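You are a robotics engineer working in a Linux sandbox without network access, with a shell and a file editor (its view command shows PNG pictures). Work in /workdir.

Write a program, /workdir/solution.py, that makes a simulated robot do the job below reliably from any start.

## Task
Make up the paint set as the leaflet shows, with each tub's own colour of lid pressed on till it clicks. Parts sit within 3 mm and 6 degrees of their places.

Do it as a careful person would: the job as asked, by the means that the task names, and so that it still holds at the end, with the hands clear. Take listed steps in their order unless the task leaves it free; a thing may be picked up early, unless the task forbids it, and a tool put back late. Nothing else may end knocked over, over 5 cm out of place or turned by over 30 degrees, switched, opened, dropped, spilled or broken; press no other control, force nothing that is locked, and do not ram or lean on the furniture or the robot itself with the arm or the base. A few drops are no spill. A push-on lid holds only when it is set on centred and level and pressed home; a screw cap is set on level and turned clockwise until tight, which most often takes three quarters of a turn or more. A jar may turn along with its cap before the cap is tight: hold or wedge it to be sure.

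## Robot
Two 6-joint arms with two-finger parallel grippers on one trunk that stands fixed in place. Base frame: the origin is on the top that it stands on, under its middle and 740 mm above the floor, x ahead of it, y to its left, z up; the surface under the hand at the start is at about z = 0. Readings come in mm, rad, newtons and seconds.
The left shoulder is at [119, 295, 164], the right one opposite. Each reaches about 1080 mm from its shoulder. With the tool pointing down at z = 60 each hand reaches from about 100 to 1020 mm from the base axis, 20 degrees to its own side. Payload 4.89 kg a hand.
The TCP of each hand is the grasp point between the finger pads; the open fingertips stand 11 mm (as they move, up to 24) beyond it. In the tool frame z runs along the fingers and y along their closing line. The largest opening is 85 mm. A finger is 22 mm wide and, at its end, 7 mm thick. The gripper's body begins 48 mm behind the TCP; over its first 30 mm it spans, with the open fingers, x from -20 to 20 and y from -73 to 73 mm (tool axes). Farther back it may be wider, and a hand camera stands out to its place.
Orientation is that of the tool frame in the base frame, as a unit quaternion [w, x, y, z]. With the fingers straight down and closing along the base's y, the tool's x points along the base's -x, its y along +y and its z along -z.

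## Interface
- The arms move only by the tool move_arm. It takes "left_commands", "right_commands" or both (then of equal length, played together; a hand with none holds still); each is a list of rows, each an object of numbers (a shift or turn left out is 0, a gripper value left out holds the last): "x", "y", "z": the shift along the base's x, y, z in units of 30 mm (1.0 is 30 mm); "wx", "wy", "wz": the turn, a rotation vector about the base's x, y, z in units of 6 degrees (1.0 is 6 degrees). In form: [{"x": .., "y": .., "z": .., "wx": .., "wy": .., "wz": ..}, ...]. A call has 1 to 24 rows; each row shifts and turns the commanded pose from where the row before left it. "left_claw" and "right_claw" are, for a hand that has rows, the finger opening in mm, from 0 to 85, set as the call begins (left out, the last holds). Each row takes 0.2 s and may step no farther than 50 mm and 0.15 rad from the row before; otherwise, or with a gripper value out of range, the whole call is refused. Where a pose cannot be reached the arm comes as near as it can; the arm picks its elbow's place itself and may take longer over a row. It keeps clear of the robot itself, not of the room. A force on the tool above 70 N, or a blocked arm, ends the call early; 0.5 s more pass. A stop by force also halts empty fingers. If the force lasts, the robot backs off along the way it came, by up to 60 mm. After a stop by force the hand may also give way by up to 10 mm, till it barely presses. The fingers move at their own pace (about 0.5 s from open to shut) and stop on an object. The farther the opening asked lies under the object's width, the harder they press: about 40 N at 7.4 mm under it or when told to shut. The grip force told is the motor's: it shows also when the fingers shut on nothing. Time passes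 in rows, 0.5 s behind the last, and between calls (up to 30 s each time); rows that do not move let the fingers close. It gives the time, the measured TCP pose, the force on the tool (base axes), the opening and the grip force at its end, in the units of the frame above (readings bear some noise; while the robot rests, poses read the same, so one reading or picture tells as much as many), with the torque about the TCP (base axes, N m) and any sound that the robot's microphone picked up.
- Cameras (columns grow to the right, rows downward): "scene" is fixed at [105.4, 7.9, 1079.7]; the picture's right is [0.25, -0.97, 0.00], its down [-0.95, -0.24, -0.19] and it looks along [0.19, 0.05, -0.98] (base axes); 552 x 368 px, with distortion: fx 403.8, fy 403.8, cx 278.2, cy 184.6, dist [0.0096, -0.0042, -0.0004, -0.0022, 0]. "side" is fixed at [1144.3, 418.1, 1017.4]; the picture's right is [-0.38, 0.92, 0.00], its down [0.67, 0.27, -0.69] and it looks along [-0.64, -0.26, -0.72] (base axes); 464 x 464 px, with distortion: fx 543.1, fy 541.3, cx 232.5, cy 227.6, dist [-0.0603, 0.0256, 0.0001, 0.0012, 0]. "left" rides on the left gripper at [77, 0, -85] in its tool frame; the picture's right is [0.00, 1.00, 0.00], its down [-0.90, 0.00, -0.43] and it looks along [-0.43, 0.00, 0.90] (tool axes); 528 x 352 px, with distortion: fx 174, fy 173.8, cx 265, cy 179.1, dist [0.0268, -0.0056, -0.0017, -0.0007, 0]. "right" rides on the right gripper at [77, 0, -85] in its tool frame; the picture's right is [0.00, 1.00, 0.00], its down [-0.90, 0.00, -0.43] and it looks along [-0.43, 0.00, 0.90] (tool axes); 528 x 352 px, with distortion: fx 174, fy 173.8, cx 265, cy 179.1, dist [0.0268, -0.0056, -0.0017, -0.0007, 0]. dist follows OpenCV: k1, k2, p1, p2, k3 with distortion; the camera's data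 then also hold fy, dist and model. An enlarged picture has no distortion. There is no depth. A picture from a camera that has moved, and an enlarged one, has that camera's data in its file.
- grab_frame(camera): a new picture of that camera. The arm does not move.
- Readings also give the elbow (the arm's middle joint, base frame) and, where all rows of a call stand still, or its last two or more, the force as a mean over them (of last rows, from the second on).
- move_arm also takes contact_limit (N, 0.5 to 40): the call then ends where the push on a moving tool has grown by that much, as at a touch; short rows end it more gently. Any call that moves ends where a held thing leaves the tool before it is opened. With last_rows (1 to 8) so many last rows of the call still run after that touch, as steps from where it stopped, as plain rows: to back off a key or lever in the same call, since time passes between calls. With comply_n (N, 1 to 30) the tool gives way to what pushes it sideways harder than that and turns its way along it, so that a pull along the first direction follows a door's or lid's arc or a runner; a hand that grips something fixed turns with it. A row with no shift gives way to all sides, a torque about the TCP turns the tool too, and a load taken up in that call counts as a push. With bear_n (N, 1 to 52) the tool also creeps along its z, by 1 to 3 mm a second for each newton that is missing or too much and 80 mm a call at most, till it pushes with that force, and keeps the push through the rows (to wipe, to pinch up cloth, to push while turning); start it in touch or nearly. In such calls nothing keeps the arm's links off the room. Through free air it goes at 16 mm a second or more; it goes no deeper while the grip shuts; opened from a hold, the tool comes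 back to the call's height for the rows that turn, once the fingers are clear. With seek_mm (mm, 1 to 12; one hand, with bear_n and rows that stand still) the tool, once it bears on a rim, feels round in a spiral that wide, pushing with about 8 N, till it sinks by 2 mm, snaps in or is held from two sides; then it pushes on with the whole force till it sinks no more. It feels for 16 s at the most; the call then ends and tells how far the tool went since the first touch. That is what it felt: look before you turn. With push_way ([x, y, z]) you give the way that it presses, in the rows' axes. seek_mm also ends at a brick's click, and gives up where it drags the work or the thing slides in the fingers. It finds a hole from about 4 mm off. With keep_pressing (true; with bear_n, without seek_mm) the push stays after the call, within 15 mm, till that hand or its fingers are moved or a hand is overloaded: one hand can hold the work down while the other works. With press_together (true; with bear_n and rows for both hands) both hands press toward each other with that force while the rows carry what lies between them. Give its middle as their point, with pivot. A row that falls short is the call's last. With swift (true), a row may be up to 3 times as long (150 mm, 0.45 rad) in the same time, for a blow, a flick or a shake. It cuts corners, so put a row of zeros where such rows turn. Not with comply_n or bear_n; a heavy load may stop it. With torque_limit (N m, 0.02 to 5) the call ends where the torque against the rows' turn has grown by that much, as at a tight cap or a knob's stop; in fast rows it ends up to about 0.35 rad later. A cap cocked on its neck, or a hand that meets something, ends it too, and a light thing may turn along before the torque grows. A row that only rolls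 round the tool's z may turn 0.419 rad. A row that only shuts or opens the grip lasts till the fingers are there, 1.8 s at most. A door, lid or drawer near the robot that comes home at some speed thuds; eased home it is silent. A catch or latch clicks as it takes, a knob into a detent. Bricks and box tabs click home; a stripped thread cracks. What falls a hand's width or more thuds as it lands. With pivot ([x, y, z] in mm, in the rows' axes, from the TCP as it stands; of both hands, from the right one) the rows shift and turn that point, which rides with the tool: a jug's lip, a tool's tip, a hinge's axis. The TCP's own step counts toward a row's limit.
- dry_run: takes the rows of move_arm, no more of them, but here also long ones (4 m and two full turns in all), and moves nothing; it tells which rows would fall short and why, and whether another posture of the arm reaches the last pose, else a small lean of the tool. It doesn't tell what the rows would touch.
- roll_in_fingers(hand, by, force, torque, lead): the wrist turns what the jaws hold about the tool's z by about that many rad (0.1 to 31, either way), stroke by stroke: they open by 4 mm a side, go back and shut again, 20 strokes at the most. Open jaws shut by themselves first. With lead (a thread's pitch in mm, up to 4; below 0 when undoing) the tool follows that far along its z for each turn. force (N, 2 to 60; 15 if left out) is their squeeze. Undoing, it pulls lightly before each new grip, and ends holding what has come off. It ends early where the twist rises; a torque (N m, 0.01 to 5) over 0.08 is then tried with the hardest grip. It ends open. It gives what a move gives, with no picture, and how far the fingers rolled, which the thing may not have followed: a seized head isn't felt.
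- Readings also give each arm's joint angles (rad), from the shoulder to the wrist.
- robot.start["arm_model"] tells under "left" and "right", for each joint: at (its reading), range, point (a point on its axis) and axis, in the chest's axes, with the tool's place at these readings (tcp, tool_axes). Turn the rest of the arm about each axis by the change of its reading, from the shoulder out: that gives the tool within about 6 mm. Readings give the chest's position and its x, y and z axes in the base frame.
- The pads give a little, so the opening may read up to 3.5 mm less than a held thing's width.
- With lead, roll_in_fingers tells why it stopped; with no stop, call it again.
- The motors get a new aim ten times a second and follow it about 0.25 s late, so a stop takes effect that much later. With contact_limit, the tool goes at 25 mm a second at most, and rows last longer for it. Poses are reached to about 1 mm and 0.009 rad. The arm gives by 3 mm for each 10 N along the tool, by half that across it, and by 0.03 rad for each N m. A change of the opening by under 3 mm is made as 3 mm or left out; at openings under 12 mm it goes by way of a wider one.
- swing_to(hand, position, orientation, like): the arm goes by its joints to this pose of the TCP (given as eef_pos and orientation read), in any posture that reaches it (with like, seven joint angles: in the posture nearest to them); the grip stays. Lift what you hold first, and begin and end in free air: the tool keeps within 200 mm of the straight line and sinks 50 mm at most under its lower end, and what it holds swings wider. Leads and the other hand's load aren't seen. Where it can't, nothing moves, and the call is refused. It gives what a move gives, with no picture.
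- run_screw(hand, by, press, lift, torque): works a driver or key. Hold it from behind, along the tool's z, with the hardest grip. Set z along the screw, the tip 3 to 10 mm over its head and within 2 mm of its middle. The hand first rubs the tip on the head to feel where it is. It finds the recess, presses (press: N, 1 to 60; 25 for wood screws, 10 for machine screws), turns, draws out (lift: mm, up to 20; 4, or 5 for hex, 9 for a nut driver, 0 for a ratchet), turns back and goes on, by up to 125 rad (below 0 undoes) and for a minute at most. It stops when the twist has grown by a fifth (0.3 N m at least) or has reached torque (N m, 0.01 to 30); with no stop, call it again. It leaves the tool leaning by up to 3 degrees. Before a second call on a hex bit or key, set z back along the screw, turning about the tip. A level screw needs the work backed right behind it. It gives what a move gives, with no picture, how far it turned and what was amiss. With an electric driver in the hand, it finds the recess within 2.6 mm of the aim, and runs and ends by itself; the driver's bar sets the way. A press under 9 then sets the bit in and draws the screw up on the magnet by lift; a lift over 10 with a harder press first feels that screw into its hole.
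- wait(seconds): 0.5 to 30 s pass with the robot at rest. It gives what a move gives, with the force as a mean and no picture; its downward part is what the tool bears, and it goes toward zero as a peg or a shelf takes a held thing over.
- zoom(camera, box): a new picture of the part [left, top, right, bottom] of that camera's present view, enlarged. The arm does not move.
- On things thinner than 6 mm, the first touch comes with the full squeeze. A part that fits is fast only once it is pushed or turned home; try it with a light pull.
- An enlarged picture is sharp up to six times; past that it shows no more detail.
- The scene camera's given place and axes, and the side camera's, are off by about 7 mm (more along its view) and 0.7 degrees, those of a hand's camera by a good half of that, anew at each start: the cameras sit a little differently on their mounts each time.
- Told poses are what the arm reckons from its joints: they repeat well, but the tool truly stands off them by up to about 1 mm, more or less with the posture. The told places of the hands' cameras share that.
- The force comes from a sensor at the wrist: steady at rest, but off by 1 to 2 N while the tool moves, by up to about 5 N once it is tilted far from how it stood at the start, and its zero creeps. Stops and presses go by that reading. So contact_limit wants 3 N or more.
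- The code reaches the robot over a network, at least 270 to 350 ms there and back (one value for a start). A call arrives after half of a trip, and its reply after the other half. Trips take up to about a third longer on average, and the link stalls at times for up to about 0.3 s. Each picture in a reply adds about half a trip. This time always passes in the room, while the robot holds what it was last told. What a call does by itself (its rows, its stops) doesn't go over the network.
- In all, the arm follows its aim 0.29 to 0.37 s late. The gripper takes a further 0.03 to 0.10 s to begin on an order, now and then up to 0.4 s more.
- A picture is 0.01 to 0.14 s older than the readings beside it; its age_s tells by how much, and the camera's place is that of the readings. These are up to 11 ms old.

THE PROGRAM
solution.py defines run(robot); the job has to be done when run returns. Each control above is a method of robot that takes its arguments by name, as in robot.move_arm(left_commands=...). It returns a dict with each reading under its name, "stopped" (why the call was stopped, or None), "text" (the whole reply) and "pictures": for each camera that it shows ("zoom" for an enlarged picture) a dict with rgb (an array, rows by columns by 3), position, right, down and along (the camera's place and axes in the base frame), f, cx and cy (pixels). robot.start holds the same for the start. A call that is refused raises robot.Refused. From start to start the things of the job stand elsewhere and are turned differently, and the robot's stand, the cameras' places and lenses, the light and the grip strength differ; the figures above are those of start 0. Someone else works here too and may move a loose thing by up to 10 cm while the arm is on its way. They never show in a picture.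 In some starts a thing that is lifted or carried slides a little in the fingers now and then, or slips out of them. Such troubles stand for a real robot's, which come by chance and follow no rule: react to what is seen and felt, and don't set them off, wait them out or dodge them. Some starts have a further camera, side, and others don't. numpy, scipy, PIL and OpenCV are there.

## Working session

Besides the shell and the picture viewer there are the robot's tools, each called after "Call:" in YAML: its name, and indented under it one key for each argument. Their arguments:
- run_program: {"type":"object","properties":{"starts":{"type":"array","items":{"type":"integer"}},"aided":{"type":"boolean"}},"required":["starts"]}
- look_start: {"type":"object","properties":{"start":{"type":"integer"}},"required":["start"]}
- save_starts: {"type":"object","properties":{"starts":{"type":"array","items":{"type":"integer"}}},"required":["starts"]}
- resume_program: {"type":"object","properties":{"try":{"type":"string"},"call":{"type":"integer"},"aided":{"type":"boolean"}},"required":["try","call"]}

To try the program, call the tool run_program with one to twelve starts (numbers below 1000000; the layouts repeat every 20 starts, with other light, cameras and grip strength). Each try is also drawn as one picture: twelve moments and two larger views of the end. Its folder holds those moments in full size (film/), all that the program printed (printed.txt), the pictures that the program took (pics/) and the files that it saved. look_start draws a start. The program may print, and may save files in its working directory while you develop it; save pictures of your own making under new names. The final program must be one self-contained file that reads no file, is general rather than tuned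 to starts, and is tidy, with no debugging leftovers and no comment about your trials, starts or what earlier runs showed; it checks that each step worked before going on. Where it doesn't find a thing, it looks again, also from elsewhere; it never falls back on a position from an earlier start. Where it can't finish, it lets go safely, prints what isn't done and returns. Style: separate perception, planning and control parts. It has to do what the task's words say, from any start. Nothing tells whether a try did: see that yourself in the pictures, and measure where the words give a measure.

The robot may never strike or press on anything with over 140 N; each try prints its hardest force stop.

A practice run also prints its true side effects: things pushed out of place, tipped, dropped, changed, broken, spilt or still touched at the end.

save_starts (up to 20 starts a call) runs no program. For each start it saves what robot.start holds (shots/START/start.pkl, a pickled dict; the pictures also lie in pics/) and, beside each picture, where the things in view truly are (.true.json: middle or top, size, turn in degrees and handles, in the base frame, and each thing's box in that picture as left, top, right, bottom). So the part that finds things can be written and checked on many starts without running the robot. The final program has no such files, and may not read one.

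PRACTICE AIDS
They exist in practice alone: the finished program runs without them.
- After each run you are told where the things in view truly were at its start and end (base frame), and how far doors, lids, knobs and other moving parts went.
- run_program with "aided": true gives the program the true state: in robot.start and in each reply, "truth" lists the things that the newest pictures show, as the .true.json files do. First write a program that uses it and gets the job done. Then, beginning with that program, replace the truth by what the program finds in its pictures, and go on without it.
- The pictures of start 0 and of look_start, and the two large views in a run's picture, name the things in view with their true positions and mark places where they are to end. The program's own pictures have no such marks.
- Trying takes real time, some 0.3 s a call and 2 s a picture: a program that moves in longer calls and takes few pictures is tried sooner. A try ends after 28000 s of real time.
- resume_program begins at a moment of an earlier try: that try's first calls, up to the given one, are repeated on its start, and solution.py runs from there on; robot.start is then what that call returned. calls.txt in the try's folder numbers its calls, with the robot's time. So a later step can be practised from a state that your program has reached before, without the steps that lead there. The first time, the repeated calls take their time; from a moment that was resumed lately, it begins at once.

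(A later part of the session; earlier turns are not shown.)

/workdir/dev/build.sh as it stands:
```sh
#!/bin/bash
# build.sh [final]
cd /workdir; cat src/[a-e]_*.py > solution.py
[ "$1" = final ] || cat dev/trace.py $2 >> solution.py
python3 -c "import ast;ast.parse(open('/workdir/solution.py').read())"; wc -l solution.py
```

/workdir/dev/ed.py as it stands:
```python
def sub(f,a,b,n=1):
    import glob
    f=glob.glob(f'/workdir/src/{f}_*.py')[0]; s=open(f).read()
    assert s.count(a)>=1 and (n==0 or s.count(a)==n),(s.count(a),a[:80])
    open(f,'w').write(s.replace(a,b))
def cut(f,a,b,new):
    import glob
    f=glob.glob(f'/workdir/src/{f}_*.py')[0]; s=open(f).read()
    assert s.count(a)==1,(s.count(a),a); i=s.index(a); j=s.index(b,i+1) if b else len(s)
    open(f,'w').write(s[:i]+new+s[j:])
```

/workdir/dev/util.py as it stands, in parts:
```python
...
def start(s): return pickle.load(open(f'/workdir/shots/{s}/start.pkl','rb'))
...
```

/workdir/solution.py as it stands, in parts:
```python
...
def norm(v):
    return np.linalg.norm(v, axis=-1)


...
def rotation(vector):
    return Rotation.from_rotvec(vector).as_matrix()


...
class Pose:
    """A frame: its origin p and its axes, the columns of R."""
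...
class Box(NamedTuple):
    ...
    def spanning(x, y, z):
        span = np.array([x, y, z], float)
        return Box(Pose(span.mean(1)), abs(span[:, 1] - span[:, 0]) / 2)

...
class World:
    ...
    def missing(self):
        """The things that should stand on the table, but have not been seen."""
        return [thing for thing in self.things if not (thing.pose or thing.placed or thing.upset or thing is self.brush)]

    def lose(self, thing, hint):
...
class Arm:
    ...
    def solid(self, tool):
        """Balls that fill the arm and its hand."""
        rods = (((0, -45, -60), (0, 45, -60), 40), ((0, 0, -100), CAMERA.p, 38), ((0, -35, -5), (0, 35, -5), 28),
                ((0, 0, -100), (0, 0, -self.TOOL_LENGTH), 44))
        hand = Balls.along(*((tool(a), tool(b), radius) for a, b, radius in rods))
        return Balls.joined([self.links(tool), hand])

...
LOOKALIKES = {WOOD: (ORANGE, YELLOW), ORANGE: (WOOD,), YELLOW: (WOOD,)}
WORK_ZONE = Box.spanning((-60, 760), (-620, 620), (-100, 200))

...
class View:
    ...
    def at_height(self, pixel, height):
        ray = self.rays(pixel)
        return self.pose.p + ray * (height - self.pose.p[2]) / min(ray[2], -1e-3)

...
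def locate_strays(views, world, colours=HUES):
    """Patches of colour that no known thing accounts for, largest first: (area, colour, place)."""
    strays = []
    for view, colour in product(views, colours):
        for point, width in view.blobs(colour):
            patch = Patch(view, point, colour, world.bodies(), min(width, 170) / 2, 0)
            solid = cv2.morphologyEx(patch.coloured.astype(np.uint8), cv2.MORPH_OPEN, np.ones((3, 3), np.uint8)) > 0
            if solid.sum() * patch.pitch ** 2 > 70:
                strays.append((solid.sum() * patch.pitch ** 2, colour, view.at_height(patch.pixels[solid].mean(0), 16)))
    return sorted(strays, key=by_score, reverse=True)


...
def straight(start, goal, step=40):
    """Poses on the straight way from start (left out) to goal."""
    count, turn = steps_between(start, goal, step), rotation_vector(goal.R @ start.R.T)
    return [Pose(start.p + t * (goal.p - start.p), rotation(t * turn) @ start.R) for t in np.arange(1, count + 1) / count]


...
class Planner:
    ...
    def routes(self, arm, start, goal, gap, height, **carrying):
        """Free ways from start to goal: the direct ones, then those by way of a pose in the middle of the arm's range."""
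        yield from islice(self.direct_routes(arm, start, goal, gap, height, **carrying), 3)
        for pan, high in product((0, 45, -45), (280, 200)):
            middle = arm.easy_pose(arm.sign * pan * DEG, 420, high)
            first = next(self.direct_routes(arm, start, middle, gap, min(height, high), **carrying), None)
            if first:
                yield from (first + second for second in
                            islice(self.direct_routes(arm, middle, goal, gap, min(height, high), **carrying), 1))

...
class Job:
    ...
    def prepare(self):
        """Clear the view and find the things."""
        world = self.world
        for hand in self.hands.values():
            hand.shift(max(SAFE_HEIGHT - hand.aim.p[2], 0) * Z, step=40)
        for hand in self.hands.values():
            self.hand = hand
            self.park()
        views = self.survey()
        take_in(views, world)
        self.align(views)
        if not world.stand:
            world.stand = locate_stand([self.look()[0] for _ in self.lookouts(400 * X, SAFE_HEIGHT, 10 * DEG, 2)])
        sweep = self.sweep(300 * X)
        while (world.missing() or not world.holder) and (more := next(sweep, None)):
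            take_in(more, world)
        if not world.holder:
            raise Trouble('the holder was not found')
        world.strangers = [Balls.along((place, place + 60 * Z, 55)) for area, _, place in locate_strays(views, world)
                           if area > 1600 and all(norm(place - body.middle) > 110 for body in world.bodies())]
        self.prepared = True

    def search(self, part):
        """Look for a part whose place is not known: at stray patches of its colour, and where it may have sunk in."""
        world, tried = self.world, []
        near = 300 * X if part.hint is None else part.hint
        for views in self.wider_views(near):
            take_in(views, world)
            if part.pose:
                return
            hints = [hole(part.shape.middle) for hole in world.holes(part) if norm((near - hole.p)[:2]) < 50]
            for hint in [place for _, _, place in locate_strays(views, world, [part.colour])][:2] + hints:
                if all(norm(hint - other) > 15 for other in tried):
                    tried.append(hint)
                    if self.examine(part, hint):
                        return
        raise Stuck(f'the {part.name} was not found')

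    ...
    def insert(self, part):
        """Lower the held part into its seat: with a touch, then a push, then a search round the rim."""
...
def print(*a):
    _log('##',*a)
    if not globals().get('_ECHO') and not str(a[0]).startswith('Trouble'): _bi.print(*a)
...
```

View /workdir/tmp/o.png

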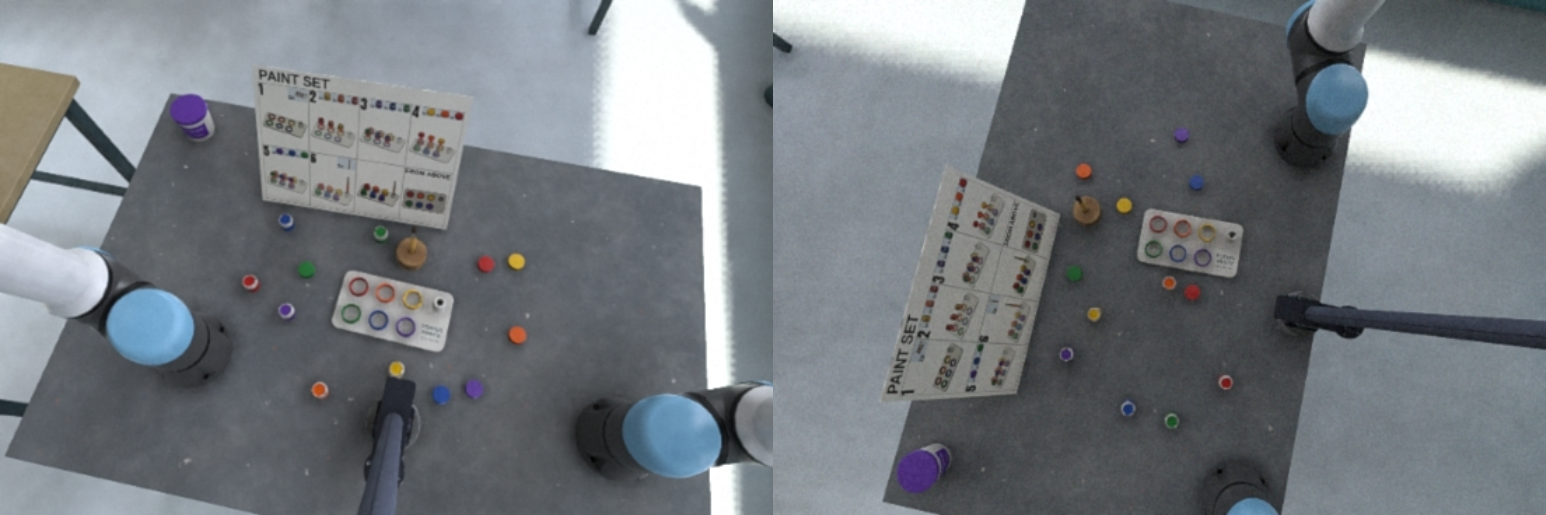

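```bash
cd /workdir; python3 - <<'EOF'
import sys; sys.path.insert(0,'dev')
from ed import *
sub('b','Box.spanning((-60, 760)','Box.spanning((-150, 760)')
sub('b','''"""Patches of colour that no known thing accounts for, largest first: (area, colour, place)."""''','''"""Patches of colour that no known thing accounts for: (area, place)."""''')
sub('b','''                strays.append((solid.sum() * patch.pitch ** 2, colour, view.at_height(patch.pixels[solid].mean(0), 16)))
    return sorted(strays, key=by_score, reverse=True)
''','''                strays.append((solid.sum() * patch.pitch ** 2, view.at_height(patch.pixels[solid].mean(0), 16)))
    return strays
''')
sub('e','for area, _, place in locate_strays(views, world)','for area, place in locate_strays(views, world)')
cut('e','''            hints = [hole(part.shape.middle)''','''                if all(norm(hint - other) > 15''','''            strays = locate_strays(views, world, [part.colour])
            strays.sort(key=lambda stray: norm(stray[1] - near) - min(stray[0], 400))
            holes = [hole(part.shape.middle) for hole in world.holes(part) if norm((near - hole.p)[:2]) < 50]
            for hint in [place for _, place in strays[:2]] + holes:
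''')
EOF
dev/build.sh final; python3 -m pyflakes solution.py 2>&1 | head; python3 -m pycodestyle --max-line-length=120 solution.py 2>&1 | head -20; awk 'length>120{print FILENAME": "FNR": "length}' src/*.py; python3 - <<'EOF'
import ast,re,collections
s=open('/workdir/solution.py').read(); t=ast.parse(s)
names=set()
for n in ast.walk(t):
    if isinstance(n,(ast.FunctionDef,ast.ClassDef)): names.add(n.name)
    if isinstance(n,ast.Name) and isinstance(n.ctx,ast.Store): names.add(n.id)
    if isinstance(n,ast.Attribute) and isinstance(n.ctx,ast.Store): names.add(n.attr)
    if isinstance(n,ast.alias): names.add(n.asname or n.name)
    if isinstance(n,ast.arg): names.add(n.arg)
print([n for n in names if len(re.findall(r'\b'+re.escape(n)+r'\b',s))<2])
EOF
```

```text
1907 solution.py
python3.13: No module named pyflakes
python3.13: No module named pycodestyle
src/a_model.py: 332: 121
src/c_planning.py: 38: 122
src/c_planning.py: 164: 122
['__call__', '__matmul__']
```

```bash
cd /workdir; python3 - <<'EOF'
import sys; sys.path.insert(0,'dev')
from ed import *
sub('a','''        return [thing for thing in self.things if not (thing.pose or thing.placed or thing.upset or thing is self.brush)]''',
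'''        return [thing for thing in self.things
                if not (thing.pose or thing.placed or thing.upset or thing is self.brush)]''')
sub('c','''    return [Pose(start.p + t * (goal.p - start.p), rotation(t * turn) @ start.R) for t in np.arange(1, count + 1) / count]''',
'''    return [Pose(start.p + t * (goal.p - start.p), rotation(t * turn) @ start.R)
            for t in np.arange(1, count + 1) / count]''')
sub('c','"""Free ways from start to goal: the direct ones, then those by way of a pose in the middle of the arm\'s range."""','"""Free ways from start to goal: the direct ones, then those through the middle of the arm\'s range."""')
import glob
for f in sorted(glob.glob('src/[a-d]_*.py')):
    s=open(f).read().rstrip('\n')+'\n\n\n'; open(f,'w').write(s)
f='src/e_job.py'; s=open(f).read().rstrip('\n')+'\n'; open(f,'w').write(s)
EOF
dev/build.sh final; sed -n '1,30p;296,362p' solution.py; sed -n '/^# The job/,/# ---- Handling/p' solution.py
```

```text
1909 solution.py
"""Make up the paint set: each tub into the ring of its colour, its lid clicked on, the brush into its socket.

Lengths are in mm, forces in N and angles in rad. Places are in the base frame unless said otherwise.
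The parts of this file: geometry, models of the things and of the robot, perception, planning, control, the job.
"""
from contextlib import suppress
from dataclasses import dataclass
from functools import lru_cache
from itertools import chain, combinations, islice, product
from operator import itemgetter
from typing import NamedTuple

import cv2
import numpy as np
from scipy.optimize import least_squares
from scipy.spatial.transform import Rotation

# ======================================================================================================================
# Geometry
# ======================================================================================================================

X, Y, Z = np.eye(3)
DEG = np.pi / 180
by_score = itemgetter(0)


def norm(v):
    return np.linalg.norm(v, axis=-1)



    def at(self, pose):
        return Body(self.shape, self.colour, pose)


class World:
    """What is known of the table top."""

    def __init__(self):
        self.holder = self.stand = None
        self.strangers = []
        tubs = [Thing(f'{NAMES[c]} tub', TUB, c, RING_SEATS[c]) for c in LEAFLET_ORDER]
        lids = [Thing(f'{NAMES[t.colour]} lid', LID, t.colour, t.seat.shifted(CLOSED_LID), t) for t in tubs]
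        self.brush, self.block = Thing('brush', BRUSH, WOOD, BRUSH_SEAT), Thing('brush block', BLOCK, WOOD)
        self.brush_in_block = BLOCK_HOLE        # its pose in the block's frame, or None once it is out
        self.parts = tubs + lids + [self.brush]
        self.things = self.parts + [self.block]

    def fittings(self, without=None):
        """All that is on the holder, in its frame."""
        placed = [part.at(part.seat) for part in self.parts if part.placed and part is not without]
        return RINGS + [Body(SOCKET, GREY, BRUSH_SEAT)] + placed

    def loose(self, without=None):
        return [thing.at(thing.pose) for thing in self.things if thing.pose and thing is not without]

    def bodies(self, without=None):
        return [body.within(self.holder) for body in self.fittings(without) if self.holder] + self.loose(without)

    def obstacles(self, without=None):
        plate = [PLATE.within(self.holder)] if self.holder else []
        stand = [STAND.within(self.stand).grown(6)] if self.stand else []
        return self.bodies(without) + plate + stand + self.strangers + POST

    def missing(self):
        """The things that should stand on the table, but have not been seen."""
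        return [thing for thing in self.things
                if not (thing.pose or thing.placed or thing.upset or thing is self.brush)]

    def lose(self, thing, hint):
        """Note that the thing is somewhere near the hint, no one knows how."""
        thing.pose, thing.hint, thing.upset, thing.placed = None, hint, True, False
        if thing is self.brush:
            self.brush_in_block = None

    def move(self, thing, pose):
        thing.pose, thing.hint = pose, None
        if thing is self.block and self.brush_in_block:
            self.brush.pose = pose @ self.brush_in_block
        elif thing is self.brush and self.block.pose and norm(pose.p - self.block.pose(BLOCK_HOLE.p)) < 8:
            self.brush_in_block = self.block.pose.inverse() @ pose

    def holes(self, part):
        """The poses at which the part may have sunk into something."""
        block = [self.block.pose @ BLOCK_HOLE] if part is self.brush and self.block.pose else []
        return [self.holder @ part.seat] + block

    def offset_to(self, other):
        """The shift that lays this world on another record of it; None if they have too little in common."""
        pairs = [(self.holder, other.holder)] + [(a.pose, b.pose) for a, b in zip(self.things, other.things)]
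        shifts = [b.p - a.p for a, b in pairs if a and b]
        return np.median(shifts, axis=0) if len(shifts) >= 4 else None

    def shift(self, by):
        self.holder, self.stand = (pose and pose.shifted(by) for pose in (self.holder, self.stand))
        for thing in self.things:
            thing.pose = thing.pose and thing.pose.shifted(by)
# The job
# ======================================================================================================================

ATTEMPTS = 10           # for each part
SAFE_HEIGHT = 420       # of the TCP: over everything on the table
CLEAR_HEIGHT = 130      # of the TCP: over everything but the brush and the leaflet
SQUEEZE = 9             # how far under a part's width the fingers are told to shut
TOUCH, SEAT_PUSH, LID_PUSH, LID_TOP_PUSH = 4, 9, 16, 34


class Job:
    def __init__(self, robot):
        self.link, self.world = Link(robot), World()
        arms = [Arm(side, robot.start['arm_model'][side]['point'][0]) for side in ('left', 'right')]
        self.hands = {arm: Hand(self.link, arm) for arm in arms}
        self.planner = Planner(self.world, arms)
        self.hand = None                    # the hand that is out over the table; the other is parked
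        self.scene_shift = np.zeros(3)      # corrects the scene camera's told place
        self.prepared = False

    # ---- Moving ------------------------------------------------------------------------------------------------------

    def go(self, goal, claw=None, height=TRAVEL_HEIGHT, then=()):
        """Take the active hand to the goal by a free way; the poses in then have to be in reach from there."""
        hand, options = self.hand, {}
        if hand.part:
            load = hand.hold(hand.part.shape.surface)
            height = CARRY_HEIGHT - min((load @ pose.R.T)[:, 2].min() for pose in (hand.aim, goal))
            options = dict(step=28, load=load)
        gap = hand.gap if claw is None else claw
        for path in islice(self.planner.routes(hand.arm, hand.aim, goal, gap, height, **options), 5):
            if hand.reaches(path + list(then)):
                return hand.travel(path + [goal], claw)
        for pose in [goal, *then]:
            self.planner.refuse(hand.arm, pose)
        raise Blocked(f'the {hand.side} hand has no free way to {goal.p.round()}')

    def park(self):
        if self.hand:
            self.go(self.hand.arm.parked(), height=280)
            self.hand = None

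    def use(self, arm):
        """Make this arm's hand the active one."""
        if self.hand is not self.hands[arm]:
            self.park()
            self.hand = self.hands[arm]
        return self.hand

    def lookouts(self, point, height, slant, count):
        """Visit poses that look at the point, with the active hand if that has enough of them."""
        arms = sorted(self.hands, key=lambda arm: (self.hands[arm] is not self.hand, abs(norm(point - arm.foot) - 520)))
        for arm in arms[:1] if self.hand and self.hand.part else arms:
            goals = self.planner.lookouts(arm, self.hands[arm].aim, point, height, slant, count)
            if len(goals) == count:
                self.use(arm)
                if self.prepared and not self.hand.calibrated:
                    self.calibrate()
                for goal in goals:
                    self.go(goal, None if self.hand.part else WIDE_OPEN, height=goal.p[2])
                    yield goal
                return

    # ---- Looking -----------------------------------------------------------------------------------------------------

    def look(self, point=None, factor=1):
        view, tool = self.hand.look(point, factor)
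        view.screens += self.screens(self.hand.arm)
        return view, tool

    def screens(self, but=None):
        stand = [STAND.within(self.world.stand).grown(4)] if self.world.stand else []
        return stand + POST + [solid for arm, solid in self.planner.parked.items() if arm is not but]

    def glance(self):
        """Bring the world up to date with all that the active hand's camera sees. Gives whether it sees the holder."""
        return take_in([self.look()[0]], self.world)

    def survey(self):
        """Park, and look at the whole table through the scene camera."""
        self.park()
        picture = self.link.picture('scene')
        full = View(picture, told_pose(picture).shifted(self.scene_shift), [])
        self.world.stand = locate_stand([full]) or self.world.stand
        corners = full.project(np.array(list(product((0, 620), (-470, 470), [0]))))
        low, high = np.maximum(corners.min(0), 0), np.minimum(corners.max(0), full.size)
        views = []
        for first in product((0, 0.44), repeat=2):
            box = [*(low + np.array(first) * (high - low)), *(low + (np.array(first) + 0.56) * (high - low))]
            views.append(View(self.link.picture('scene', box), full.pose, self.screens()))
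        return views

    def sweep(self, near):
        """Views through a hand's camera from above all of the table, beginning near a point."""
        points = np.array(list(product((170.0, 400.0), (-300.0, 0.0, 300.0), [0.0])))
        for point in points[np.argsort(norm(points - near))]:
            for _ in self.lookouts(point, 300, 10 * DEG, 1):
                yield [self.look()[0]]

    def wider_views(self, near):
        """Views of the table, first round a point and then farther and farther off."""
        for _ in self.lookouts(near * [1, 1, 0], 220, 15 * DEG, 2):
            yield [self.look()[0]]
        if not (self.hand and self.hand.part):
            yield self.survey()
        yield from self.sweep(near)

    def calibrate(self):
        """Find how the active hand's camera truly sits, from views of the holder's rings."""
        hand, world = self.hand, self.world
        for _ in range(3):
            tools, fits = [], []
            goals = self.planner.lookouts(hand.arm, hand.aim, world.holder(14 * Z), 130, 12 * DEG, 4)
            for goal in goals:
                self.go(goal, WIDE_OPEN, height=goal.p[2] if tools else TRAVEL_HEIGHT)
                view, tool = self.look(world.holder(14 * Z), 2.2)
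                fit = locate_holder([view], world, np.array([10, 10, 10, 0.02, 0.02, 0.1]))
                if fit:
                    tools.append(tool)
                    fits.append(fit)
            if len(fits) >= 3:
                camera, holder, misfit = calibrate(tools, fits, CAMERA)
                if misfit < 0.8:
                    hand.camera, hand.calibrated, world.holder = camera, True, holder
                    return
            self.glance()
        raise Trouble(f"the {hand.side} hand's camera could not be calibrated")

    def align(self, views):
        """Correct the scene camera's views, and what was found in them, by what a hand's camera sees from high up."""
        world, second = self.world, World()
        for more in self.sweep(world.holder.p if world.holder else 300 * X):
            take_in(more, second)
            if (shift := world.offset_to(second)) is not None:
                world.shift(shift)
                self.scene_shift = self.scene_shift + shift
                for view in views:
                    view.pose = view.pose.shifted(shift)
                return

    def prepare(self):
        """Clear the view and find the things."""
        world = self.world
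        for hand in self.hands.values():
            hand.shift(max(SAFE_HEIGHT - hand.aim.p[2], 0) * Z, step=40)
        for hand in self.hands.values():
            self.hand = hand
            self.park()
        views = self.survey()
        take_in(views, world)
        self.align(views)
        if not world.stand:
            world.stand = locate_stand([self.look()[0] for _ in self.lookouts(400 * X, SAFE_HEIGHT, 10 * DEG, 2)])
        sweep = self.sweep(300 * X)
        while (world.missing() or not world.holder) and (more := next(sweep, None)):
            take_in(more, world)
        if not world.holder:
            raise Trouble('the holder was not found')
        world.strangers = [Balls.along((place, place + 60 * Z, 55)) for area, place in locate_strays(views, world)
                           if area > 1600 and all(norm(place - body.middle) > 110 for body in world.bodies())]
        self.prepared = True

    def search(self, part):
        """Look for a part whose place is not known: at stray patches of its colour, and where it may have sunk in."""
        world, tried = self.world, []
        near = 300 * X if part.hint is None else part.hint
        for views in self.wider_views(near):
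            take_in(views, world)
            if part.pose:
                return
            strays = locate_strays(views, world, [part.colour])
            strays.sort(key=lambda stray: norm(stray[1] - near) - min(stray[0], 400))
            holes = [hole(part.shape.middle) for hole in world.holes(part) if norm((near - hole.p)[:2]) < 50]
            for hint in [place for _, place in strays[:2]] + holes:
                if all(norm(hint - other) > 15 for other in tried):
                    tried.append(hint)
                    if self.examine(part, hint):
                        return
        raise Stuck(f'the {part.name} was not found')

    def examine(self, part, hint):
        """Find out from several sides how the part lies near the hint."""
        height, slant, factor = (200, 36 * DEG, 2.2) if part.shape is BRUSH else (115, 28 * DEG, 3)
        views = [self.look(hint, factor)[0] for _ in self.lookouts(hint, height, slant, 3)]
        pose = views and locate_upset(views, self.world, part, hint)
        if pose:
            part.sightings = 2 if part.hint is not None and norm(pose.p - part.hint) < 5 else 1
            part.upset = pose.lean > 10 * DEG or pose.p[2] > 4
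            self.world.move(part, pose if part.upset else Pose(pose(part.shape.middle) * [1, 1, 0]))
        return bool(pose)

    def measure(self, part):
        """Refine the place of the part under the hand. Gives whether it was there."""
        world = self.world
        view, _ = self.look(part.at(part.pose).middle, 2.5)
        thing = world.block if part is world.brush and world.brush_in_block and world.block.pose else part
        others = [] if thing is world.block else world.bodies(without=part)
        was = thing.pose
        _, quality, guess = spot(view, thing.at(was), others, 20)
        if quality > 0.5:
            others = [part.at(guess @ world.brush_in_block)] if thing is world.block else others
            fit = fit_level([view], thing, guess, others)
            if fit.support > 0.6:
                world.move(thing, fit.pose)
                return True
        if part.sightings >= (1 if np.isnan(quality) else 2):
            return True
        self.glance()
        if norm(thing.pose.p - was.p) < 10:
            part.pose, part.hint, part.upset, thing.pose = None, was.p, thing is part, None
            raise Trouble(f'the {part.name} is not as it was seen')
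        return False

    def measure_hold(self, view, tool):
        """Refine how the part lies in the fingers."""
        hand, others = self.hand, self.world.bodies()
        best = None
        for slide, pitch in product((0, 7, -7), (0, 0.25, -0.25, 0.6, -0.6)):
            guess = tool @ hand.hold.shifted(slide * Z).nudged(np.array([0, 0, 0, 0, pitch, 0]), hand.part.shape.grip)
            fit = fit_thing([view], hand.part, guess, others, IN_FINGERS * (1 if best is None else 3), (6, 3, 1.5, 1.2))
            best = fit if best is None or fit.support > best.support + 0.05 else best
            if best.support > 0.8:
                break
        if best.support < 0.55:
            raise Trouble(f'the {hand.part.name} does not show as expected in the fingers')
        hand.hold = tool.inverse() @ best.pose

    def is_seated(self, part, views):
        """Whether the views show the part in its seat."""
        return bool(locate_in_hole(views, part, self.world.holder @ part.seat, self.world.bodies(without=part)))

    # ---- Handling ----------------------------------------------------------------------------------------------------
```

```bash
cd /workdir && dev/build.sh final && wc -l solution.py && md5sum solution.py && python -c "import ast,sys; ast.parse(open('solution.py').read()); print('ok')" && ls runs | tail -5 && grep -n "truth\|open(\|pickle" solution.py | head
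```

```text
1909 solution.py
1909 solution.py
deedcffcea8aabc6fc36b614610f50f3  solution.py
ok
019_start87
020_start62
020_start64
020_start66
020_start81
```

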